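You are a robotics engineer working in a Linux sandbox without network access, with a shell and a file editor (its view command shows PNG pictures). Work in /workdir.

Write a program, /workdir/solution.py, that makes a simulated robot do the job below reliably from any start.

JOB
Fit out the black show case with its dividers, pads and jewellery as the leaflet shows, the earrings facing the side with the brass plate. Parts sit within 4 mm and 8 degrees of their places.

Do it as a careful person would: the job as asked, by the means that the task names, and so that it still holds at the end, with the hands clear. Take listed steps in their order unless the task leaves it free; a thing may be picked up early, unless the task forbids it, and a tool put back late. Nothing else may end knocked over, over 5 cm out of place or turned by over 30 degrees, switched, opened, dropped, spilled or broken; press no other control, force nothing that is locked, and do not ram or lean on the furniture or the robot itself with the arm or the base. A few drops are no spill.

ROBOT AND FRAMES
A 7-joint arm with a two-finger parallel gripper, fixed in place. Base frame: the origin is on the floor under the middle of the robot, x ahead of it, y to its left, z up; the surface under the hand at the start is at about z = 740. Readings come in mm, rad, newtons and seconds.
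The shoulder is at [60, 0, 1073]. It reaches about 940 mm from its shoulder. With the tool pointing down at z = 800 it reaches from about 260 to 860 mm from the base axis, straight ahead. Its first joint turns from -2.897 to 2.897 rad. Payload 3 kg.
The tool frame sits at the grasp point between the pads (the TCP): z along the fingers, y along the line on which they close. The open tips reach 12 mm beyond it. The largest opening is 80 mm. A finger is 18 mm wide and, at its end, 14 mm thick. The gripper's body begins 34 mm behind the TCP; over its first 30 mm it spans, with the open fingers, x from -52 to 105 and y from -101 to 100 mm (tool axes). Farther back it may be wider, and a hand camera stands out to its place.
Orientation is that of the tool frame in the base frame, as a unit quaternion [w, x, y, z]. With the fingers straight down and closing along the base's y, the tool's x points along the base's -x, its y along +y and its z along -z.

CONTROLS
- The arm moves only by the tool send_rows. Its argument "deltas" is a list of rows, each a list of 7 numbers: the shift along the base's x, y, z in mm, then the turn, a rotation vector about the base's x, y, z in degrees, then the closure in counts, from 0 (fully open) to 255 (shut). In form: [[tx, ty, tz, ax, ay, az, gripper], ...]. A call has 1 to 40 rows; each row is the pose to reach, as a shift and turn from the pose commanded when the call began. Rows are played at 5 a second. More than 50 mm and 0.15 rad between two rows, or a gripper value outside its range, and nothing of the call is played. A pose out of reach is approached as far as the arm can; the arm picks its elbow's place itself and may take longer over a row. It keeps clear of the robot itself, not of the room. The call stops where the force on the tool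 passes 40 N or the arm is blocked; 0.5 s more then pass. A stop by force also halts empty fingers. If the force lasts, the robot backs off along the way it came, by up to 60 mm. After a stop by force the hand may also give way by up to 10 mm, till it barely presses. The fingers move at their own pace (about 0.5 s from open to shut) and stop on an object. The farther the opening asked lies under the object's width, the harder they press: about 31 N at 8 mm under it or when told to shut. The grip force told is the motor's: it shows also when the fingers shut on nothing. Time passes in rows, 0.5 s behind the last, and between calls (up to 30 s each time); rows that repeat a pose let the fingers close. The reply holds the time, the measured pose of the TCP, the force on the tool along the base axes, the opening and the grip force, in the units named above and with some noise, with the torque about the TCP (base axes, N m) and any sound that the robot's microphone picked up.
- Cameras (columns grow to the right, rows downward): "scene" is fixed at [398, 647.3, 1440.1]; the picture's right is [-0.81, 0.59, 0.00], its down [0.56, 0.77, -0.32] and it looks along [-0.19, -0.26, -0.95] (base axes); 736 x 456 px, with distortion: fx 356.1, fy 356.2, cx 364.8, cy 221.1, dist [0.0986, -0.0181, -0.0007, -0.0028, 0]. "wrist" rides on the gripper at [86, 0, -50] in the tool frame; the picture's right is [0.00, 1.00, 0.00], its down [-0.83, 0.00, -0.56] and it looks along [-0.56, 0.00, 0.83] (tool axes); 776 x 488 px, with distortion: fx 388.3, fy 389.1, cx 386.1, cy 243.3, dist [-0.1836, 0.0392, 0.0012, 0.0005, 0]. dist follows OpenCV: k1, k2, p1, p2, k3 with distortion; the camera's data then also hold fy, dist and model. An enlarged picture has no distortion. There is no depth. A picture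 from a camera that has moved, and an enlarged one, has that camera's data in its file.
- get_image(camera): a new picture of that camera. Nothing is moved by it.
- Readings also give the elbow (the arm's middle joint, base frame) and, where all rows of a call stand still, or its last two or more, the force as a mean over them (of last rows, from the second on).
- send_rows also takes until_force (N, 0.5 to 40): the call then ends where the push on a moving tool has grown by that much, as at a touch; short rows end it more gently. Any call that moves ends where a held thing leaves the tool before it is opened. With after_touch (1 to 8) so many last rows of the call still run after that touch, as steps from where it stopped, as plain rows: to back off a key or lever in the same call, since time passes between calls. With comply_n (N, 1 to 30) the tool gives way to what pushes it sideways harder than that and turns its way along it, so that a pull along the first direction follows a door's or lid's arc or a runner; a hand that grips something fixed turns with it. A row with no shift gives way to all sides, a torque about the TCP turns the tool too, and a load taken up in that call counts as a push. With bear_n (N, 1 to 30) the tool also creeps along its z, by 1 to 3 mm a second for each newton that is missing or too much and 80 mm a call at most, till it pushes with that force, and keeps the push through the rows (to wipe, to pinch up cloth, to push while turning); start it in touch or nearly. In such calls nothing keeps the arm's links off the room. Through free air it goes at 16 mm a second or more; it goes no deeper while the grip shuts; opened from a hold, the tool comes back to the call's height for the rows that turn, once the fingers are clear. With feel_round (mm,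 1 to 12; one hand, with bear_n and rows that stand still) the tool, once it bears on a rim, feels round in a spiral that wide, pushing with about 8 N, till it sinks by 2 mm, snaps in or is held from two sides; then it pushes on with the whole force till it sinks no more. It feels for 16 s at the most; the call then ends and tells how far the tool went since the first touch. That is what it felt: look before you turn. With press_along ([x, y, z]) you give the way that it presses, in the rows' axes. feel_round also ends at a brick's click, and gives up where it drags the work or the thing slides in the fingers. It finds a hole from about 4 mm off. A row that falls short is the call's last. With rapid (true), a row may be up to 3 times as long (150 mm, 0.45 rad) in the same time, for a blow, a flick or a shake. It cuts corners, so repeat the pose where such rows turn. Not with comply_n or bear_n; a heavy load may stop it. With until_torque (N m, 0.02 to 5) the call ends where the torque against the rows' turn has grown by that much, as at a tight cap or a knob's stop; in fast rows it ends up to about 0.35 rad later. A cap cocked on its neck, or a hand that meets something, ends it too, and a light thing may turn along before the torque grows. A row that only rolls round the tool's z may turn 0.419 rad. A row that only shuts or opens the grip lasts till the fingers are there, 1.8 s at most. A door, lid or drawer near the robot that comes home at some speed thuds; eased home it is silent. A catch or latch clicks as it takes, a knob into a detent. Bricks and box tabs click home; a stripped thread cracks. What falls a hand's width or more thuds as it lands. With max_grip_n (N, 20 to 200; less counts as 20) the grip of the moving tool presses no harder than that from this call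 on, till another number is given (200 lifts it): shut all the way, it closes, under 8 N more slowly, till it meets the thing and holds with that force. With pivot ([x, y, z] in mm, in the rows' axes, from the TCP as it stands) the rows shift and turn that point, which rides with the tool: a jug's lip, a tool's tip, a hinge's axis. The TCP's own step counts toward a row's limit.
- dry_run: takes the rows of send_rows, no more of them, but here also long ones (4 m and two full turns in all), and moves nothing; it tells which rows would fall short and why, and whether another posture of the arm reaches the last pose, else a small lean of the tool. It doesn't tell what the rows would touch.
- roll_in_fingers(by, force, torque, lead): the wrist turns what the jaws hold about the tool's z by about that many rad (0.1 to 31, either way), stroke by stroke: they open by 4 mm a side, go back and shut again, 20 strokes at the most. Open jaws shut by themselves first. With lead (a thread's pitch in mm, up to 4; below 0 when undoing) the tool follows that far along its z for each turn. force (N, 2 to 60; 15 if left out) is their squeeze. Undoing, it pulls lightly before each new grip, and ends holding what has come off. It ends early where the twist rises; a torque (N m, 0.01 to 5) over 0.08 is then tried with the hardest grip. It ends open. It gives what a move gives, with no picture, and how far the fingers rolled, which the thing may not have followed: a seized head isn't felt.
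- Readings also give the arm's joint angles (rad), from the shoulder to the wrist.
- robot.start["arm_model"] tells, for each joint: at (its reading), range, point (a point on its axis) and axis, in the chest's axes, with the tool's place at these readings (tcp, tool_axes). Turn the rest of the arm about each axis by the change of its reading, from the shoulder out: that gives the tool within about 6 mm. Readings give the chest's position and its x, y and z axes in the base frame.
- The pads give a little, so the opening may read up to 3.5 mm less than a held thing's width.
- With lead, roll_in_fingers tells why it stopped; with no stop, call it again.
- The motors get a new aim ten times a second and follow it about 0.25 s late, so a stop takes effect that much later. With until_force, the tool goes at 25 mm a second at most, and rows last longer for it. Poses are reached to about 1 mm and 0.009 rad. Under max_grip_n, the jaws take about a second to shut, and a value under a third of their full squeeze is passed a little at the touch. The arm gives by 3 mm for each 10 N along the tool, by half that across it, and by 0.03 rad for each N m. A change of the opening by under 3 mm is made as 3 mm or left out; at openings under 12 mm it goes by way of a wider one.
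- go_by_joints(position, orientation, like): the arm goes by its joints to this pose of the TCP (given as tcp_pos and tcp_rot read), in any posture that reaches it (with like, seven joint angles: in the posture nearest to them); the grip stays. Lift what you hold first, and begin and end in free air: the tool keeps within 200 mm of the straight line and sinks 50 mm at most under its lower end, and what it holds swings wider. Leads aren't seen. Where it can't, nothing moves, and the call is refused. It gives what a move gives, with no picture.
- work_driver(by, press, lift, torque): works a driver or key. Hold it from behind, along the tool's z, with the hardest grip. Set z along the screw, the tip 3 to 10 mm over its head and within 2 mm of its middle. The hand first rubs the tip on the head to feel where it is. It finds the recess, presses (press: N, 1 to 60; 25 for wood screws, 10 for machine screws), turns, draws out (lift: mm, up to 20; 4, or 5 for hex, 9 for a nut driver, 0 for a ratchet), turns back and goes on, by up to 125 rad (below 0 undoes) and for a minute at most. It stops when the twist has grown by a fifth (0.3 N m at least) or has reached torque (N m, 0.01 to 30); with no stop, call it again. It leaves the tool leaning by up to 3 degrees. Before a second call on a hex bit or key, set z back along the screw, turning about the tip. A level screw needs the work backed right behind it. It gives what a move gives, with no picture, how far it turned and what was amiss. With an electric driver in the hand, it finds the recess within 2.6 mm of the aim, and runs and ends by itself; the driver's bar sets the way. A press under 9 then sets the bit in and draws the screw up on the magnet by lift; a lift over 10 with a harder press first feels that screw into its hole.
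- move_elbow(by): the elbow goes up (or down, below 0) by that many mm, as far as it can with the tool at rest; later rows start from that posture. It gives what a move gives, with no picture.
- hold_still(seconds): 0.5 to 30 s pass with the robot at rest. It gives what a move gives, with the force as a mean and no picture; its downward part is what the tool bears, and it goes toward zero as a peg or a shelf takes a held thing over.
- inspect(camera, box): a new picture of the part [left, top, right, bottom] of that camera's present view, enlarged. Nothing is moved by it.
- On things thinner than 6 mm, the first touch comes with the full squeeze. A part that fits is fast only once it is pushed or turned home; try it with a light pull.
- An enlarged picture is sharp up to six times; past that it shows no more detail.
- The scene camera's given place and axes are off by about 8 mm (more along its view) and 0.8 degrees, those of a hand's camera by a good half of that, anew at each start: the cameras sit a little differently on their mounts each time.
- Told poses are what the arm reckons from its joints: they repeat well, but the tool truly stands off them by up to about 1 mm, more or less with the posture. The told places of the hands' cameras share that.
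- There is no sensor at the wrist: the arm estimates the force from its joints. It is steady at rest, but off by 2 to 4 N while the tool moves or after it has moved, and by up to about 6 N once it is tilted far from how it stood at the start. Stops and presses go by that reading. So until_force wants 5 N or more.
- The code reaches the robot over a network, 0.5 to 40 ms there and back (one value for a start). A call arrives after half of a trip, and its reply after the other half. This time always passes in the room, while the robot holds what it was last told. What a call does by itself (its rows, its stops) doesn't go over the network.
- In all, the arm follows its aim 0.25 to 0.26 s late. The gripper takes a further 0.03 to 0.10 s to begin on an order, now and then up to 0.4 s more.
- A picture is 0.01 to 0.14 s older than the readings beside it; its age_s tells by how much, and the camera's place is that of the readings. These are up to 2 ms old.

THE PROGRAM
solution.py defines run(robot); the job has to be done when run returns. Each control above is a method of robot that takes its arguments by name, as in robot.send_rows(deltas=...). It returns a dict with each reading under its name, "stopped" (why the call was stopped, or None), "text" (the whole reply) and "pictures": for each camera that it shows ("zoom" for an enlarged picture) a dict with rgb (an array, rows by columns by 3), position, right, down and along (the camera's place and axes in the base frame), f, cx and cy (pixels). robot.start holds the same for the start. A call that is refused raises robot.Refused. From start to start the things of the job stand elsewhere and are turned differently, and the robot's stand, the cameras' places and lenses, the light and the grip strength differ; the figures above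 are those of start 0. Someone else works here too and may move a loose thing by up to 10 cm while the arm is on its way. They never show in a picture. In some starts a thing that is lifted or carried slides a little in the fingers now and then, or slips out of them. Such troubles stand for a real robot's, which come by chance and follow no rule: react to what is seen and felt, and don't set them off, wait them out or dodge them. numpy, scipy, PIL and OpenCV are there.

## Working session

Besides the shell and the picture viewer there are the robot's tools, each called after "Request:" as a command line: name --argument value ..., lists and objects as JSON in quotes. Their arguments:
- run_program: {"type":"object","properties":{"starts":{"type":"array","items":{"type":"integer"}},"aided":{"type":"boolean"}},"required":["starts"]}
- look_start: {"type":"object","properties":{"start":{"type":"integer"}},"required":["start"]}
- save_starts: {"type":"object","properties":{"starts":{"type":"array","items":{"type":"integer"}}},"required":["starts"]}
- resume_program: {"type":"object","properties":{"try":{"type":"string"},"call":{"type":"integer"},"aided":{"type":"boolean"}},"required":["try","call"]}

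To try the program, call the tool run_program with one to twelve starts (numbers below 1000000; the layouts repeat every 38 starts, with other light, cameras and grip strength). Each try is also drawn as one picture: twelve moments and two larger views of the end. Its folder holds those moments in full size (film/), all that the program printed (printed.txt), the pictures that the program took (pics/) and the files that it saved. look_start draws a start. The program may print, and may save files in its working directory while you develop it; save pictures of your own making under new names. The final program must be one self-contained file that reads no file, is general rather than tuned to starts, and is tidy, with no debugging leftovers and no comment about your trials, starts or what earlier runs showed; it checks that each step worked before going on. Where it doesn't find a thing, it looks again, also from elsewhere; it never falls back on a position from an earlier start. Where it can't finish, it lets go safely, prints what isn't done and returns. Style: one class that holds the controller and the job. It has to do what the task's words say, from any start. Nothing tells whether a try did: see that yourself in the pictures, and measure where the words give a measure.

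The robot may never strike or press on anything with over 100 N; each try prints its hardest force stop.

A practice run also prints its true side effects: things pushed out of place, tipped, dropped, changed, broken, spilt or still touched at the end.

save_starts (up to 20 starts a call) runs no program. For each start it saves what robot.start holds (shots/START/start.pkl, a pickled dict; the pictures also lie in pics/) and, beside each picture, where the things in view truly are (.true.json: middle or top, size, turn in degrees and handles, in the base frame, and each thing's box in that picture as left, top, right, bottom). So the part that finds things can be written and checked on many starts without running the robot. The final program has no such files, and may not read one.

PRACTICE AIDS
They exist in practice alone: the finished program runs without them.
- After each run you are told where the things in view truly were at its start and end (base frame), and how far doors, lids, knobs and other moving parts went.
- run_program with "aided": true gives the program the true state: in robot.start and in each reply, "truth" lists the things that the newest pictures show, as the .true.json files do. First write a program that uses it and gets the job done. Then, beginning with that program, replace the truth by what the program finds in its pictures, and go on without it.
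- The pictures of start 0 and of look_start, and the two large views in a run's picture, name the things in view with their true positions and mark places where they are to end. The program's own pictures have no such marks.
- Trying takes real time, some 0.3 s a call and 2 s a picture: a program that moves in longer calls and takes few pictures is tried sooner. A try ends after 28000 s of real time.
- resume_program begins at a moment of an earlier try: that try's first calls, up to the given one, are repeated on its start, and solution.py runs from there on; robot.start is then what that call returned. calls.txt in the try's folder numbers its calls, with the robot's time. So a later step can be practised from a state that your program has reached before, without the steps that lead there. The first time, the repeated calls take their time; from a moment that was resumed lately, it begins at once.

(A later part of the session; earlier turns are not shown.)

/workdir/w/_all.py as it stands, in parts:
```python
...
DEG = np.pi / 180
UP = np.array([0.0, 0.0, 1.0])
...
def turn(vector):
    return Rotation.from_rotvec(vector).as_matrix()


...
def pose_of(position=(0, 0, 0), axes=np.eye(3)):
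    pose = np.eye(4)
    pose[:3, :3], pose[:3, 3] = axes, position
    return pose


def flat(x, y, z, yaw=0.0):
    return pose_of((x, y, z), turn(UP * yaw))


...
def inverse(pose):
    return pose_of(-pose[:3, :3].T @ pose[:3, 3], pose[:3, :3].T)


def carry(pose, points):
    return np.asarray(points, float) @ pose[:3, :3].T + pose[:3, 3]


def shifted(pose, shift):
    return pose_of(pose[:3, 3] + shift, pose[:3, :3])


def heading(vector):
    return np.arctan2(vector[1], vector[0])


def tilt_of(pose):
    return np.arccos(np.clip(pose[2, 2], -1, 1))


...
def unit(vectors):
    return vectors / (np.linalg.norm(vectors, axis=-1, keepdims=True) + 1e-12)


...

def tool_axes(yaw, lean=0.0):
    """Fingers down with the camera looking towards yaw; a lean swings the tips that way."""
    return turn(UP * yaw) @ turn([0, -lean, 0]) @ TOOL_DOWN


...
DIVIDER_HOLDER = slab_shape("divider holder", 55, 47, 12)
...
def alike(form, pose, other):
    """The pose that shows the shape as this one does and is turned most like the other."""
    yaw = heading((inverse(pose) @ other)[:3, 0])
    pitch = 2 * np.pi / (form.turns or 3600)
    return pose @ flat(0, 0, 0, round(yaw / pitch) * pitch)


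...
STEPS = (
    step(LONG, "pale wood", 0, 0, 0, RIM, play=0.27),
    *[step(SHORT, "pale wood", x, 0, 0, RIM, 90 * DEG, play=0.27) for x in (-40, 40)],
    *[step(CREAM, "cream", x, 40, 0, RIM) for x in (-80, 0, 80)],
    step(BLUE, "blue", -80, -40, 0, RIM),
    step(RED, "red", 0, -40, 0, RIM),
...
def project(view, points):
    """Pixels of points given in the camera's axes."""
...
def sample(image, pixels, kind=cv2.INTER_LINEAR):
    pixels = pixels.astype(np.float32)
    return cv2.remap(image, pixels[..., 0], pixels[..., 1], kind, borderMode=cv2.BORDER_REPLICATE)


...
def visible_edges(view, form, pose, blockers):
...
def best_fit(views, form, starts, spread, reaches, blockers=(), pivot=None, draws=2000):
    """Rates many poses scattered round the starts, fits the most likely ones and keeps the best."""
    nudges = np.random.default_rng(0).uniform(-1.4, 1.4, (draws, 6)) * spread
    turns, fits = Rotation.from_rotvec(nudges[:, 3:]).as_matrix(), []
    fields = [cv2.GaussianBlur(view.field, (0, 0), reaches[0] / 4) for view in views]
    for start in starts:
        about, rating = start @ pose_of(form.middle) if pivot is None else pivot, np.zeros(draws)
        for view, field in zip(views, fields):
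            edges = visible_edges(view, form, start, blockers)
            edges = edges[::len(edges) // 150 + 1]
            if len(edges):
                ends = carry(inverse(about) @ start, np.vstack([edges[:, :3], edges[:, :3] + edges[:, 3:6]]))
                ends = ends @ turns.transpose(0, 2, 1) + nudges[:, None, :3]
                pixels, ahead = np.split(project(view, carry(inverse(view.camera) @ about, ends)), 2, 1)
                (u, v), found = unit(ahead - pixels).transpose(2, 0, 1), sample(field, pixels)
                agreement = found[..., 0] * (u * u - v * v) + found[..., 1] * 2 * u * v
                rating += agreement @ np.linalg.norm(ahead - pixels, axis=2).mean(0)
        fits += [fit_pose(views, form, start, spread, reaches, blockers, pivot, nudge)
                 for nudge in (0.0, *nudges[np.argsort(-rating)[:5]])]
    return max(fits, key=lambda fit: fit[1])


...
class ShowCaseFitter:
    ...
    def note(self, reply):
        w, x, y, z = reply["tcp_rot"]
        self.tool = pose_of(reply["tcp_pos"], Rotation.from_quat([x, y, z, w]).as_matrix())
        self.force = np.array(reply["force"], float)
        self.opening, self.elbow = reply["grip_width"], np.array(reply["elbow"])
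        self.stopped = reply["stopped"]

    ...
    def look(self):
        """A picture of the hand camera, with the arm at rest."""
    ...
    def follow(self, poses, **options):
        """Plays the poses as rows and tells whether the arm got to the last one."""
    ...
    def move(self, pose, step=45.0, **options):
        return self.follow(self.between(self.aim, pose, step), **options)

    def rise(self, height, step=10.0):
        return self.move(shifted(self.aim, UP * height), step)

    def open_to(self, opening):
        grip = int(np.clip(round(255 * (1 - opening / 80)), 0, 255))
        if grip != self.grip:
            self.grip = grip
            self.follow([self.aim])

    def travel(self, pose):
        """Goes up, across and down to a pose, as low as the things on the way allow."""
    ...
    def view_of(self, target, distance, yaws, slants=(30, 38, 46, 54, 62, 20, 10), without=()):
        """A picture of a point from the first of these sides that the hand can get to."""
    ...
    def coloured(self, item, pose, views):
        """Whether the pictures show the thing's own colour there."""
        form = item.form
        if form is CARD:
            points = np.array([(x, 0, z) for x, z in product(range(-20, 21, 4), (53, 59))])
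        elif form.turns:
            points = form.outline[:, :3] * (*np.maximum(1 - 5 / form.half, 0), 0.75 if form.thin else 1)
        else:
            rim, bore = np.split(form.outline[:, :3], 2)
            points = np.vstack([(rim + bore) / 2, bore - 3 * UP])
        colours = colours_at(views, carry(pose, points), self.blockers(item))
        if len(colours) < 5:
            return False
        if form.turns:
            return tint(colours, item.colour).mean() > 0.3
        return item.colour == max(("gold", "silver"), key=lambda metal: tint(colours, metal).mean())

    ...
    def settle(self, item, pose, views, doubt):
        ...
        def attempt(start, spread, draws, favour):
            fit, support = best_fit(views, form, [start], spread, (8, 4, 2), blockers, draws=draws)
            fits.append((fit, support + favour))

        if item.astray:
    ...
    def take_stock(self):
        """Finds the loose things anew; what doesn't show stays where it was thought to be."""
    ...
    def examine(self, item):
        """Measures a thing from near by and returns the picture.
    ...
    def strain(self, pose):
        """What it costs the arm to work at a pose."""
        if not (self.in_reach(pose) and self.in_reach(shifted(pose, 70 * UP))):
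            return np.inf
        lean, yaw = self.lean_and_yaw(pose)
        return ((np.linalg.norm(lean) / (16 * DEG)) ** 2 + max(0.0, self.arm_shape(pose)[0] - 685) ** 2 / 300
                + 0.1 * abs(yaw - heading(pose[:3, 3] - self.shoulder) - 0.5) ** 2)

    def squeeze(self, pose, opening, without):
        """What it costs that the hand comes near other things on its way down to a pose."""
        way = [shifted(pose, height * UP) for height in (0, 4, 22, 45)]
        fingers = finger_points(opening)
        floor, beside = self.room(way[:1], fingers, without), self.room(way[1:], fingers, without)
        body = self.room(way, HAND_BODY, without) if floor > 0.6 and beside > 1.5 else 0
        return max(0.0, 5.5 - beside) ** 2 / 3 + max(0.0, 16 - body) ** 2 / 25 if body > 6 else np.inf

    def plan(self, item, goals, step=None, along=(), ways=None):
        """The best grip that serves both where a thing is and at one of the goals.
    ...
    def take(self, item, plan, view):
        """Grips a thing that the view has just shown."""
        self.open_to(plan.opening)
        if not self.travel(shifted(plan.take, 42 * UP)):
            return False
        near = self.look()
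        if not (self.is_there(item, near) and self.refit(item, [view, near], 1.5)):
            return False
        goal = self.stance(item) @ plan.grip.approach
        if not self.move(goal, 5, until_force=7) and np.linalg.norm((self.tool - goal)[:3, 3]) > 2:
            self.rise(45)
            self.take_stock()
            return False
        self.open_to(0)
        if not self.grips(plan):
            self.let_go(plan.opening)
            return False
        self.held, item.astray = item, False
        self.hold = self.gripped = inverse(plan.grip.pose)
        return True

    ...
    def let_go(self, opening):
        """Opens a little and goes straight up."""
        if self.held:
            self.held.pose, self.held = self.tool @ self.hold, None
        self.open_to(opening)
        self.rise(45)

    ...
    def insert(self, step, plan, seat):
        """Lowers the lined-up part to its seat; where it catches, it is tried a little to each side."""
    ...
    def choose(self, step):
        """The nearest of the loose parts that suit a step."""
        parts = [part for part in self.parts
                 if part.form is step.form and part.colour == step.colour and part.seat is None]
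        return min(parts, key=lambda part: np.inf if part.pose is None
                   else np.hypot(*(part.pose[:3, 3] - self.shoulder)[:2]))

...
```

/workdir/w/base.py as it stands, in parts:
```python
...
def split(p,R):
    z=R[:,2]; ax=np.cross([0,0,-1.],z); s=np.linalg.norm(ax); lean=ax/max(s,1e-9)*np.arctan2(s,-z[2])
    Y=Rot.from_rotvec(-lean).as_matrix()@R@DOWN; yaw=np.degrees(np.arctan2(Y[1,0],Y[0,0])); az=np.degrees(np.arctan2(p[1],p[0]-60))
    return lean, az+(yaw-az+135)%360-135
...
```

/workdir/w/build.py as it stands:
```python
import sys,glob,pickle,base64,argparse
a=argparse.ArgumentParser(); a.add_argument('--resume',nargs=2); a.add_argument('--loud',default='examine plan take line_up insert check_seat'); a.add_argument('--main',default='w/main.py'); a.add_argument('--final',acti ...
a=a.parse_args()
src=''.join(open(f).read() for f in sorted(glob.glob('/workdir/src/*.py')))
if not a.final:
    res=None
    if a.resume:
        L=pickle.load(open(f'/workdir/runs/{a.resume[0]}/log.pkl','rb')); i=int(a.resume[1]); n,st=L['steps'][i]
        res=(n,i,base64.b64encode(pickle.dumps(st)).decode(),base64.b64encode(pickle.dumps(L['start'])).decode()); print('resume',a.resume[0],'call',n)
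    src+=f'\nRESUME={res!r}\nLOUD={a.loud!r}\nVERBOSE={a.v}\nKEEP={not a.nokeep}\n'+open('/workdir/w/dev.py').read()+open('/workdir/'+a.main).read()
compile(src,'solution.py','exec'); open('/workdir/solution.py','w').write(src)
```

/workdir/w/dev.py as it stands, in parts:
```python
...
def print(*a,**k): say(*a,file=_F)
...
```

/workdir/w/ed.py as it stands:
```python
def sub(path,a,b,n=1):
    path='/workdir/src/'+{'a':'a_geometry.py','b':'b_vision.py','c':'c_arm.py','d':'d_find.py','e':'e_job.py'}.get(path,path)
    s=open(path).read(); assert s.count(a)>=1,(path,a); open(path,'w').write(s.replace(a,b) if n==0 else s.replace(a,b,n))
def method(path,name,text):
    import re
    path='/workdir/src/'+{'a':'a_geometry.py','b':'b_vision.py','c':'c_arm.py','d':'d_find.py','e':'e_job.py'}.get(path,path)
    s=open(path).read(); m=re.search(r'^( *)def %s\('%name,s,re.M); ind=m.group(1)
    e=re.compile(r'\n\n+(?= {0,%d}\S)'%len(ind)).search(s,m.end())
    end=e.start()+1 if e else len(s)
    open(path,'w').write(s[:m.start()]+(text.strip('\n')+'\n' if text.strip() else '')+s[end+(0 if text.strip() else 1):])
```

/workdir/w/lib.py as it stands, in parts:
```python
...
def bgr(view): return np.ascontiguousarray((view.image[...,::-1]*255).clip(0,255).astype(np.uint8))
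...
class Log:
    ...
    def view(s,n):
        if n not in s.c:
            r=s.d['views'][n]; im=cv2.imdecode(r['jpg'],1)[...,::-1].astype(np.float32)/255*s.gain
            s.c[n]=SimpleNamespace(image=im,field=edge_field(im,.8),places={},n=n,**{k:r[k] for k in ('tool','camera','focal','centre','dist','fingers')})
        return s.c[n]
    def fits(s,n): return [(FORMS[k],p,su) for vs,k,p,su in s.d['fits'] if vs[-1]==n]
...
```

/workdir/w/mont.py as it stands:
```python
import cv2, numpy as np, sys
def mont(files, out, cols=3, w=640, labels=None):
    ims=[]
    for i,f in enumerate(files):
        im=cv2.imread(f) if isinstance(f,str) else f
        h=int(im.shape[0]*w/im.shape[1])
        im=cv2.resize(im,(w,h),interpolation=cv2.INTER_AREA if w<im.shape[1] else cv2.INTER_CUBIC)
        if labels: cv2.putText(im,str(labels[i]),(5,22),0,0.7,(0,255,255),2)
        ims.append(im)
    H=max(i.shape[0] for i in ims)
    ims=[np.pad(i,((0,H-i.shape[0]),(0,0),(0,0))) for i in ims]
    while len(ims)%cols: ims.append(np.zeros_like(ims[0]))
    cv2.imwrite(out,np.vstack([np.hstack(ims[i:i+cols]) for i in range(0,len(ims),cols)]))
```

View /workdir/w/m.png

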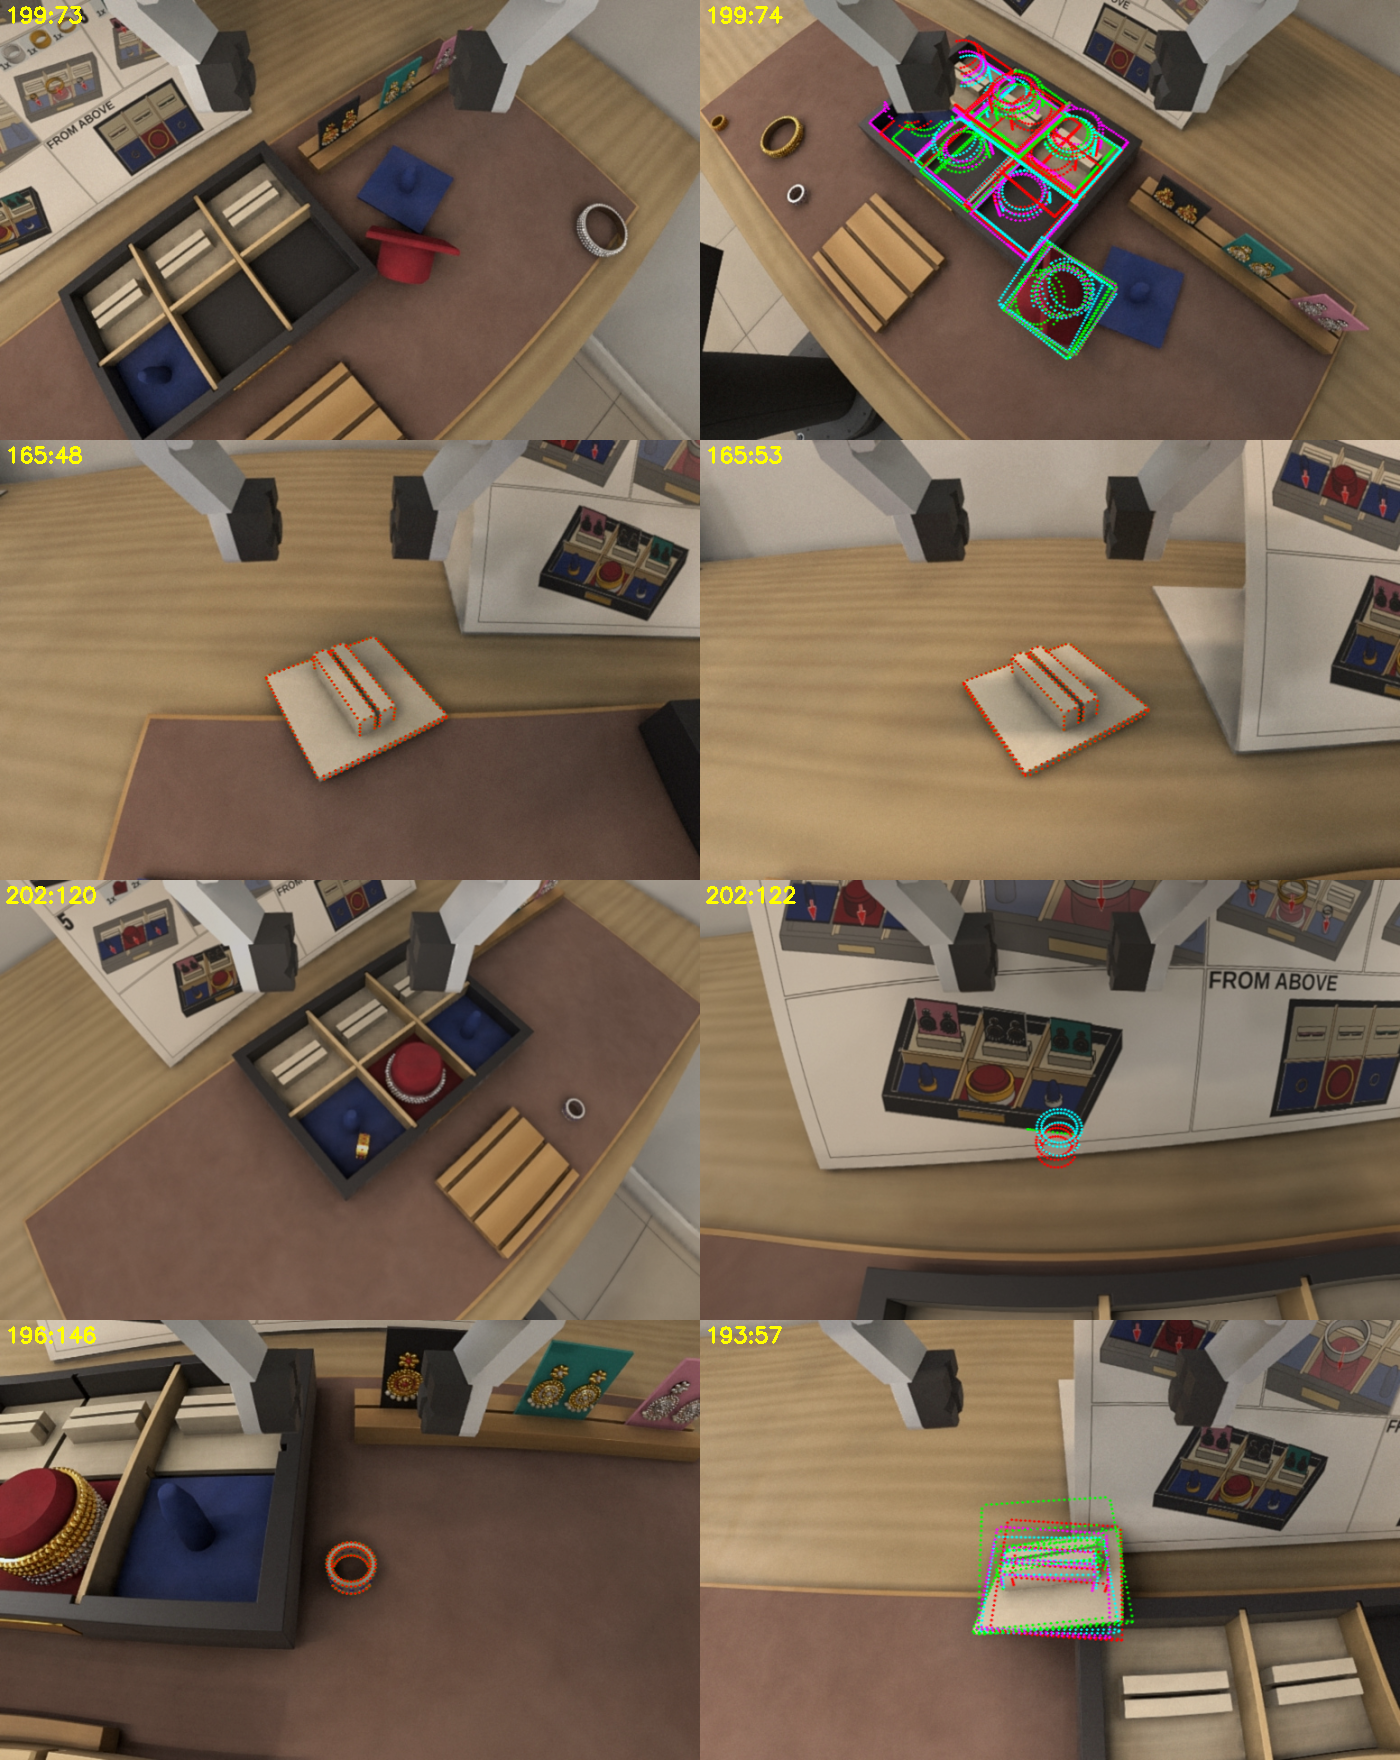

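```bash
cd /workdir; export OMP_NUM_THREADS=1; grep -h "STRAY.*card" runs/020_start*/dev.txt | awk '{$1=""; print}' | sed 's/  */ /g; s/found \[[^]]*\]/found/; s/MISSING \[[^]]*\]/MISSING/; s/\.0,/,/g; s/\.0]/]/g' | awk '!s[$1 $(NF-4) $(NF-1) $NF]++' | cut -c1-110; cat > /tmp/s.py <<'EOF'
import sys,re,glob; sys.path.insert(0,'/workdir/w')
from lib import *
ims=[];lab=[]
for d in sorted(glob.glob('/workdir/runs/020_*')):
    r=d.split('/')[-1]
    try: L=Log(r)
    except Exception: continue
    t=open(d+'/dev.txt').read(); seen=set()
    for m in re.finditer(r'examine (\w+) card -> view(\d+).*\n  STRAY \w+ card found \[([^\]]*)\].*truth (.*)',t):
        if m[1] in seen: continue
        seen.add(m[1]); v=L.view(int(m[2])); c=np.array(m[3].split(),float)
        px=project(v,carry(inverse(v.camera),c[None]))[0]
        im=cv2.getRectSubPix(bgr(v),(260,260),(float(px[0]),float(px[1])))[::-1,::-1]
        ims.append(np.ascontiguousarray((255*(im/255.)**.75).astype(np.uint8))); lab.append(r[-3:]+':'+m[2])
mont(ims,'/workdir/w/m.png',6,260,lab)
EOF
python /tmp/s.py
```

```text
 black card found tilt 75 board [186. 76. 18.] truth ([746, 270, 757], -46, 105)
 black card found tilt 100 board [82. 74. 40.] truth ([672, 344, 778], -46, 81)
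 teal card found tilt 90 board [209. 57. 10.] truth ([750, 242, 752], -45, 90)
 pink card found tilt 114 board [325. -52. 24.] truth ([755, 84, 762], -45, 114)
 black card found tilt 87 board [ 90. 100. 30.] truth ([519, 451, 768], -88, 64)
 pink card found tilt 7 board [364. -28. 46.] truth ([632, 153, 785], -46, 6)
 pink card found tilt 2 board [294. -13. 41.] truth ([598, 216, 781], -46, 7)
 pink card MISSING tilt -1 board [285. -24. 41.] truth ([595, 213, 777], -47, 28)
 black card found tilt 7 board [195. 113. 45.] truth ([696, 288, 785], -47, 6)
 teal card found tilt 6 board [280. 113. 45.] truth ([754, 226, 785], -47, 6)
 pink card found tilt 6 board [364. 113. 45.] truth ([811, 164, 785], -47, 6)
 black card found tilt 90 board [59. 75. 41.] truth ([626, 250, 780], -44, 90)
 teal card found tilt 90 board [177. 106. 10.] truth ([732, 188, 752], -117, 90)
 pink card found tilt 74 board [363. -61. 20.] truth ([745, -62, 757], -46, 106)
 pink card found tilt 75 board [363. -62. 19.] truth ([744, -62, 757], -45, 105)
 black card found tilt 98 board [67. 71. 44.] truth ([566, 295, 779], -48, 80)
 teal card found tilt 7 board [277. -26. 45.] truth ([631, 72, 785], -48, 6)
 pink card found tilt 74 board [370. -57. 20.] truth ([673, -15, 758], -50, 106)
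 pink card found tilt 74 board [371. -60. 20.] truth ([671, -18, 757], -48, 106)
 black card found tilt 75 board [193. 76. 18.] truth ([735, 298, 757], -46, 105)
 teal card found tilt 75 board [207. 76. 25.] truth ([744, 288, 762], -47, 105)
 teal card found tilt 75 board [206. -62. 25.] truth ([646, 191, 762], -47, 106)
 pink card found tilt 90 board [286. -23. 28.] truth ([729, 162, 766], -45, 90)
 pink card found tilt 90 board [286. -24. 28.] truth ([729, 162, 766], -46, 90)
 black card found tilt 105 board [156. 77. 19.] truth ([590, -168, 757], -87, 105)
 black card found tilt 106 board [155. -63. 19.] truth ([451, -169, 757], -92, 106)
 teal card found tilt 90 board [185. 98. 10.] truth ([611, -197, 752], -171, 90)
 pink card found tilt 6 board [365. -28. 45.] truth ([487, -379, 785], -89, 6)
 black card found tilt 92 board [71. 96. 38.] truth ([556, 349, 777], -72, 90)
 teal card found tilt 6 board [281. -27. 45.] truth ([610, 111, 785], -46, 6)
 teal card found tilt 7 board [280. -26. 45.] truth ([610, 112, 785], -47, 6)
 teal card found tilt 7 board [277. -26. 45.] truth ([608, 113, 785], -47, 6)
 teal card found tilt 6 board [276. -21. 45.] truth ([612, 119, 785], -47, 6)
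 pink card found tilt 6 board [364. -27. 46.] truth ([668, 50, 785], -47, 6)
 black card found tilt 94 board [26. 91. 36.] truth ([513, 315, 774], -134, 86)
 teal card found tilt 90 board [43. 60. 38.] truth ([502, 280, 779], 48, 90)
 pink card found tilt 89 board [471. -56. 3.] truth ([711, -109, 743], 132, 90)
```

View /workdir/w/m.png

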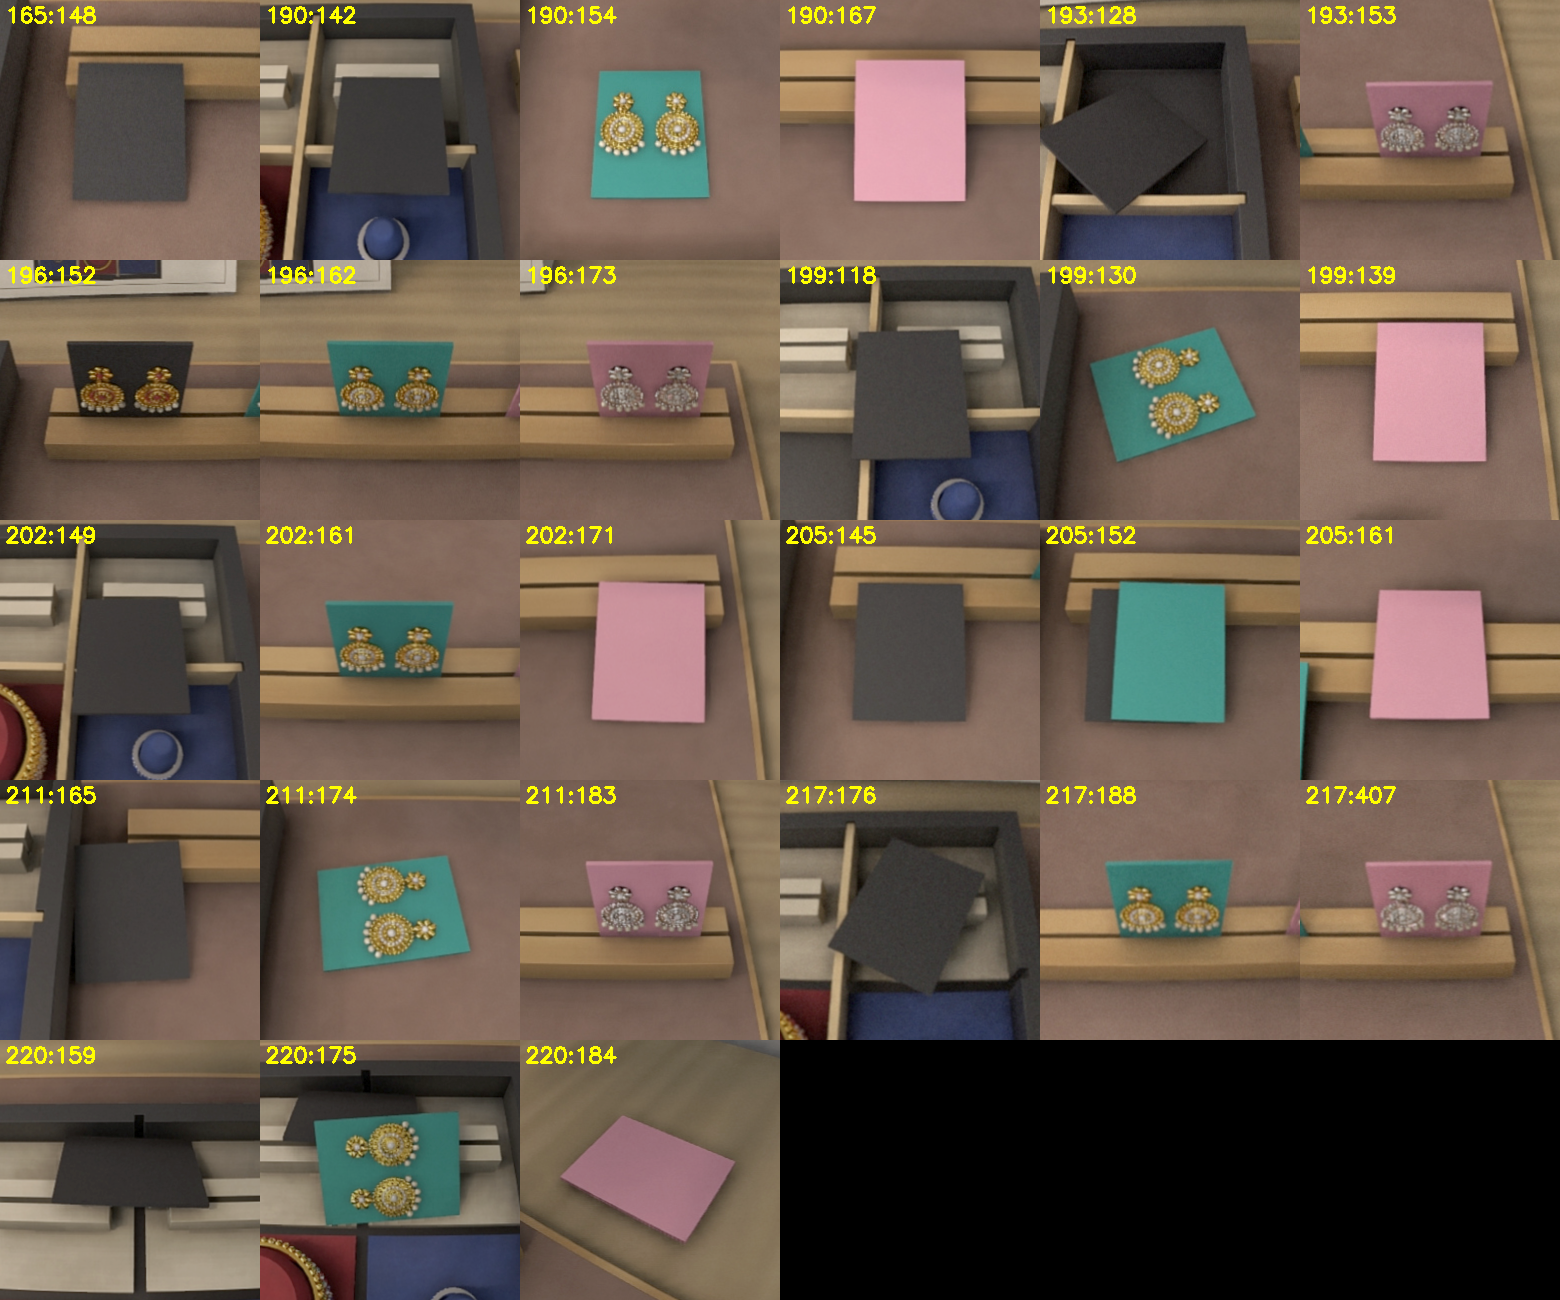

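```bash
cd /workdir; cat > /tmp/e2.py <<'EOF'
import sys; sys.path.insert(0,'/workdir/w')
from ed import *
sub('d','''        elif form.turns:
            points = form.outline[:, :3] * (*np.maximum(1 - 5 / form.half, 0), 0.75 if form.thin else 1)''','''        elif form.turns:
            lying = form.thin and tilt_of(pose) > 30 * DEG
            points = form.outline[:, :3] * (*np.maximum(1 - 5 / form.half, 0), 0.5 if lying else 1)''')
sub('b','''            if len(edges):
                ends = carry(inverse(about) @ start, np.vstack([edges[:, :3], edges[:, :3] + edges[:, 3:6]]))
                ends = ends @ turns.transpose(0, 2, 1) + nudges[:, None, :3]
                pixels, ahead = np.split(project(view, carry(inverse(view.camera) @ about, ends)), 2, 1)
                (u, v), found = unit(ahead - pixels).transpose(2, 0, 1), sample(field, pixels)
                agreement = found[..., 0] * (u * u - v * v) + found[..., 1] * 2 * u * v
                rating += agreement @ np.linalg.norm(ahead - pixels, axis=2).mean(0)
''','''            ends = carry(inverse(about) @ start, np.vstack([edges[:, :3], edges[:, :3] + edges[:, 3:6]]))
            for some in np.array_split(np.arange(draws), draws // 250) if len(edges) else ():
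                moved = ends @ turns[some].transpose(0, 2, 1) + nudges[some, None, :3]
                pixels, ahead = np.split(project(view, carry(inverse(view.camera) @ about, moved)), 2, 1)
                (u, v), found = unit(ahead - pixels).transpose(2, 0, 1), sample(field, pixels)
                agreement = found[..., 0] * (u * u - v * v) + found[..., 1] * 2 * u * v
                rating[some] += agreement @ np.linalg.norm(ahead - pixels, axis=2).mean(0)
''')
sub('d','''            fits.append((fit, support + favour))
''','''            shown, whole = (sum(len(visible_edges(view, form, fit, solids)) for view in views)
                            for solids in (blockers, ()))
            fits.append((fit, support * min(1, shown / (0.4 * whole + 1)) + favour))
''')
sub('e','''        self.open_to(0)
''','''        self.open_to(plan.grip.width - 9 if plan.grip.width > 21 else 0)
''')
sub('a','''def tool_axes(yaw, lean=0.0):''','''def backed_off(tool, distance):
    """A pose of the tool above this one, from which both jaws pass a thing alike."""
    return shifted(tool, distance * unit(UP - tool[:3, 1] * tool[2, 1]))


def tool_axes(yaw, lean=0.0):''')
sub('e','way = [shifted(pose, height * UP) for height in (0, 4, 22, 45)]','way = [backed_off(pose, height) for height in (0, 4, 22, 45)]')
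sub('e','if not self.travel(shifted(plan.take, 42 * UP)):','if not self.travel(backed_off(plan.take, 42)):')
sub('e','''            self.rise(45)
            self.take_stock()''','''            self.let_go(plan.opening)
            self.take_stock()''')
sub('e','''        self.open_to(opening)
        self.rise(45)''','''        self.open_to(opening)
        self.move(backed_off(self.aim, 45), 10)''')
sub('e','"""Opens a little and goes straight up."""','"""Opens a little and backs off upwards."""')
EOF
python /tmp/e2.py
cat > w/main_e3.py <<'EOF'
def tr(s,key,near=None):
    s.look(); ts=[t for t in s.robot.truth if key in t['name']]
    if near is not None: ts=sorted(ts,key=lambda t:np.linalg.norm(np.array(t['centre'][:2])-near[:2]))
    return ts[0] if ts else None
def fmt(s,t): return None if t is None else (carry(inverse(s.board.pose),t['centre']).round(),round(t['yaw']-heading(s.board.pose[:3,0])/DEG),t['tilt'],t['foot_top_z'])
def lay(s,item,place,tilt):
    p=place@pose_of((0,0,1.0),turn([tilt,0,0]))@inverse(s.hold)
    s.travel(shifted(p,20*UP)); s.move(p,3,until_force=6); s.held=None; s.open_to(78); s.robot.hold_still(seconds=1); s.rise(50); item.pose=None
def see(s,key,p):
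    s.view_of(p,260,[s.facing],range(22,60,4),s.things); t=tr(s,key,p); print(key,fmt(s,t)); return t
def tips(s,point,yaw):
    return min((pose_of(point+12*UP,tool_axes(yaw+k)) for k in (0,np.pi)),key=s.strain)
def drag(s,key,t,opening,shift,spin,force):
    c=np.array(t['centre']); c[2]=t['foot_top_z'][1]; s.open_to(opening)
    p=tips(s,c,(t['yaw']+90)*DEG); s.travel(shifted(p,8*UP)); s.move(shifted(p,-6*UP),1.5,until_force=5); print('  touch',s.tool[2,3]-p[2,3])
    a=s.aim; s.move(pose_of(a[:3,3]+shift,turn(UP*spin)@a[:3,:3]),5,**({'bear_n':force} if force else {})); print('  dragged',s.force,s.tool[2,3]-p[2,3]); s.aim=s.tool; s.rise(40)
def corner(Q,n,psi,w,side):
    c=turn(UP*psi*side)@-n; e=turn(-UP*side*np.pi/2)@c
    return Q+c*w/2-9*e+12*UP,heading(c)
def pivot(s,key,t,W,n):
    c=np.array(t['centre']); lat=np.cross(UP,n); W=W+lat*((c-W)@lat); gapw=(c-W)@n-32; print('  gap',gapw)
    best=None
    for side,k in product((1,-1),(1,-1)):
        def P(Q,psi,w=79.): 
            p,h=corner(Q-lat*side*4,n,psi,w,side); return pose_of(p,tool_axes(h+k*np.pi/2))
        cost=sum(s.strain(P(W+64*n+.7*UP,psi)) for psi in (60*DEG,0))+s.squeeze(P(W+68*n+.9*UP,60*DEG),79,[])
        if best is None or cost<best[0]: best=(cost,side,k)
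    _,side,k=best; print('  best',best)
    s.open_to(79); Q=W+(64+gapw+6)*n
    s.travel(shifted(P(Q,60*DEG),10*UP)); s.move(shifted(P(Q,60*DEG),-3*UP),1,until_force=5); s.note(s.robot.hold_still(seconds=.5)); dz=s.tool[2,3]-P(Q,0)[2,3]; print('  dz',dz)
    W=W+UP*(dz+.7); s.follow([P(W+(70+gapw)*n,60*DEG)]*2); s.move(P(W+62*n,60*DEG),1.5); print('  pushed',fmt(s,tr(s,key,c)),s.force)
    def arc(f): return P(W+n*(64*np.cos(f)-2-4*min(f/.4,1))+UP*(64*np.sin(f)-2*min(f/.4,1)),60*DEG*np.clip((.9-f)/.6,0,1))
    for a,b in ((0,.12),(.12,.3),(.3,.6),(.6,.9)):
        s.follow([arc(f) for f in np.linspace(a,b,11)[1:]]); print('  arc %.0f'%(b/DEG),fmt(s,tr(s,key,c)),s.force)
    for w in (66,54,42,30,18,0): s.open_to(w)
    print('  shut',s.opening,fmt(s,tr(s,key,c)))
    if s.opening>.5:
        s.rise(20); t=tr(s,key,c); print('  lifted',s.opening,fmt(s,t),carry(inverse(s.tool),t['centre'])); return True
    s.open_to(40); s.rise(60)
def main(s,first):
    B=s.board.pose; bx,by=B[:3,0],B[:3,1]
    for st,key,sign in ((STEPS[13],'black e',1),(STEPS[14],'teal',-1)):
        H=alike(DIVIDER_HOLDER,s.divider_holder.pose,B)
        place=H@flat(55+8,0,0,sign*np.pi/2)     # sign 1: earrings face +x, it falls face down
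        item=s.choose(st); v=s.examine(item); plan=s.plan(item,[place]); s.take(item,plan,v); s.rise(14,3)
        lay(s,item,place,sign*20*DEG)
        t=see(s,key,place[:3,3])
        drag(s,key,t,0,bx*40,0,0); t=see(s,key,np.array(t['centre']))
        drag(s,key,t,20,bx*20,40*DEG,4); t=see(s,key,np.array(t['centre']))
        want=carry(H,(55+36,0,0)); d=want-t['centre']; d[2]=0; e=(heading(H[:3,1])/DEG-t['yaw']+90)%180-90
        drag(s,key,t,20,d,e*DEG,4); t=see(s,key,want)
        if pivot(s,key,t,carry(H,(55,0,0)),H[:3,0]):
            s.travel(shifted(s.aim,bx*200+by*(50 if sign>0 else -10)))
            s.move(shifted(s.aim,-18*UP),3,until_force=5); s.open_to(70); s.rise(60)
        s.examine(s.divider_holder)
EOF
python w/build.py --main w/main_e3.py --resume 020_start202 13 --loud "take"
```

```text
resume 020_start202 call 691
```

Request:
resume_program --try "020_start202" --call 691 --aided true

```text
start 202: the program ran to its end; ended at 1083 s after 257 calls; force stops 0; side effects: none; picture: runs/021_start202/film.png
truly, at the start (base frame, mm): black show case middle [515.0, 341.0, 764.0], turned -48.0 degrees; long divider middle [411.0, 247.0, 765.0], turned -48.0 degrees; short divider middle [385.0, 224.0, 765.0], turned -48.0 degrees; short divider middle [359.0, 200.0, 765.0], turned -48.0 degrees; cream slotted pad middle [415.0, 520.0, 758.0], turned -48.0 degrees; pink earring card middle [793.0, 100.0, 785.0], turned -48.0 degrees; cream slotted pad middle [340.0, 624.0, 758.0], turned 5.0 degrees; black earring card middle [680.0, 226.0, 785.0], turned -48.0 degrees; cream slotted pad middle [313.0, 472.0, 758.0], turned -88.0 degrees; teal earring card middle [737.0, 163.0, 785.0], turned -48.0 degrees;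 blue finger pad middle [172.0, 565.0, 770.0], turned 80.0 degrees; gold band ring middle [259.0, 304.0, 753.0], turned -47.0 degrees; narrow gold bangle middle [126.0, 449.0, 755.0], turned -102.0 degrees; blue finger pad middle [601.0, 149.0, 770.0], turned -48.0 degrees; silver band ring middle [458.0, 141.0, 753.0], turned 163.0 degrees; narrow silver bangle middle [584.0, -37.0, 755.0], turned -141.0 degrees
truly, at the end (base frame, mm): black show case middle [515.0, 341.0, 764.0], turned -48.0 degrees; long divider middle [515.0, 342.0, 766.0], turned -48.0 degrees; short divider middle [542.0, 312.0, 766.0], turned -138.0 degrees; short divider middle [489.0, 371.0, 766.0], turned -138.0 degrees; cream slotted pad middle [545.0, 368.0, 764.0], turned -48.0 degrees; pink earring card middle [793.0, 100.0, 785.0], turned -48.0 degrees; cream slotted pad middle [599.0, 308.0, 764.0], turned -48.0 degrees; black earring card middle [444.0, 163.0, 752.0], turned 43.0 degrees; cream slotted pad middle [492.0, 428.0, 764.0], turned -48.0 degrees; teal earring card middle [737.0, 163.0, 785.0], turned -48.0 degrees; blue finger pad middle [540.0, 255.0, 776.0], turned 42.0 degrees; gold band ring middle [410.0, 364.0, 771.0], turned -8.0 degrees; narrow gold bangle middle [486.0, 315.0, 778.0], turned -130.0 degrees; blue finger pad middle [432.0, 375.0, 776.0], turned -48.0 degrees; silver band ring middle [540.0, 255.0, 764.0], turned 111.0 degrees; narrow silver bangle middle [486.0, 314.0, 766.0], turned -119.0 degrees
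EXC TypeError("'NoneType' object is not subscriptable")
seated 12 real 122
```

```bash
cd /workdir; cut -c1-200 runs/021_start202/dev.txt
```

```text
   take black card plan(c0.5 lean 0/0 yaw -48/42 open 22) -> True card:0.88 open 1.1 v1
black e (array([  93., -109.,   12.]), 91, 90, [749.0, 754.0])
   ! call 717 stopped in row 7: touch F [0.4, 0.1, 0.5] open 0.0 at [448.5, 155.6, 766.9] 
  touch 0.8999999999999773
  dragged [ 0.9 -0.2  0. ] 1.0
black e (array([  95., -109.,   12.]), 91, 90, [749.0, 754.0])
   ! call 728 stopped in row 7: touch F [2.0, -1.9, 1.1] open 20.2 at [450.1, 153.4, 766.9] 
  touch 0.8999999999999773
  dragged [-1.3  2.2  2.7] 0.8999999999999773
black e (array([ 105., -110.,   12.]), 108, 90, [749.0, 754.0])
   ! call 738 stopped in row 6: touch F [1.3, -0.6, 0.8] open 20.2 at [455.9, 145.9, 767.2] 
  touch 1.2000000000000455
  dragged [ 4.5 -3.6  4.7] 0.8999999999999773
black e (array([  96., -110.,   12.]), 99, 90, [749.0, 754.0])
  gap 9.431967378101689
  best (np.float64(inf), 1, 1)
   ! call 749 stopped in row 9: touch F [1.4, -1.9, 0.6] open 78.8 at [434.5, 105.6, 761.4] 
  dz 1.3677192032048424
  pushed (array([  86., -107.,   12.]), 91, 90, [749.0, 754.0]) [ 2.3 -1.6 -0.5]
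  arc 7 (array([  85., -107.,   12.]), 91, 90, [749.0, 754.0]) [ 2.7 -1.6 -1.7]
  arc 17 (array([  85., -107.,   12.]), 91, 90, [749.0, 754.0]) [ 1.5 -1.1 -0.3]
  arc 34 (array([  85., -107.,   12.]), 91, 90, [749.0, 754.0]) [ 0.2 -1.7  0. ]
  arc 52 (array([  85., -107.,   12.]), 91, 90, [749.0, 754.0]) [ 1.3 -1.4  0.3]
  shut 0.0 (array([  85., -107.,   12.]), 91, 90, [749.0, 754.0])
   view_of [385.74 224.91 754.07] 210 -> None   v15
   view_of [386,225,760] 330 -> None   v15
   view_of [386,225,760] 330 -> None   v15
   view_of [440.17 272.48 744.61] 400 -> None   v15
   view_of [634.38  57.12 744.61] 400 -> None   v15
   view_of [245.96 487.85 744.61] 400 -> None   v15
   view_of [817.98  47.63 744.61] 400 -> None   v15
   view_of [467.09 108.24 744.61] 400 -> None   v15
   view_of [279.57 316.18 744.61] 400 -> None   v15
   view_of [255.44 671.45 744.61] 400 -> None   v15
   view_of [529.28 352.84 744.61] 400 -> None   v15
   view_of [440.17 272.48 744.61] 400 -> None   v15
   view_of [634.38  57.12 744.61] 400 -> None   v15
   view_of [245.96 487.85 744.61] 400 -> None   v15
   examine wood divider holder -> None   v15
Traceback (most recent call last):
  File "solution.py", line 1615, in run
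    try: main(s,RESUME[1] if RESUME else None)
         ~~~~^^^^^^^^^^^^^^^^^^^^^^^^^^^^^^^^^
  File "solution.py", line 1663, in main
    H=alike(DIVIDER_HOLDER,s.divider_holder.pose,B)
  File "solution.py", line 279, in alike
    yaw = heading((inverse(pose) @ other)[:3, 0])
                   ~~~~~~~^^^^^^
  File "solution.py", line 47, in inverse
    return pose_of(-pose[:3, :3].T @ pose[:3, 3], pose[:3, :3].T)
                    ~~~~^^^^^^^^
TypeError: 'NoneType' object is not subscriptable
end t 1075 real 122
```

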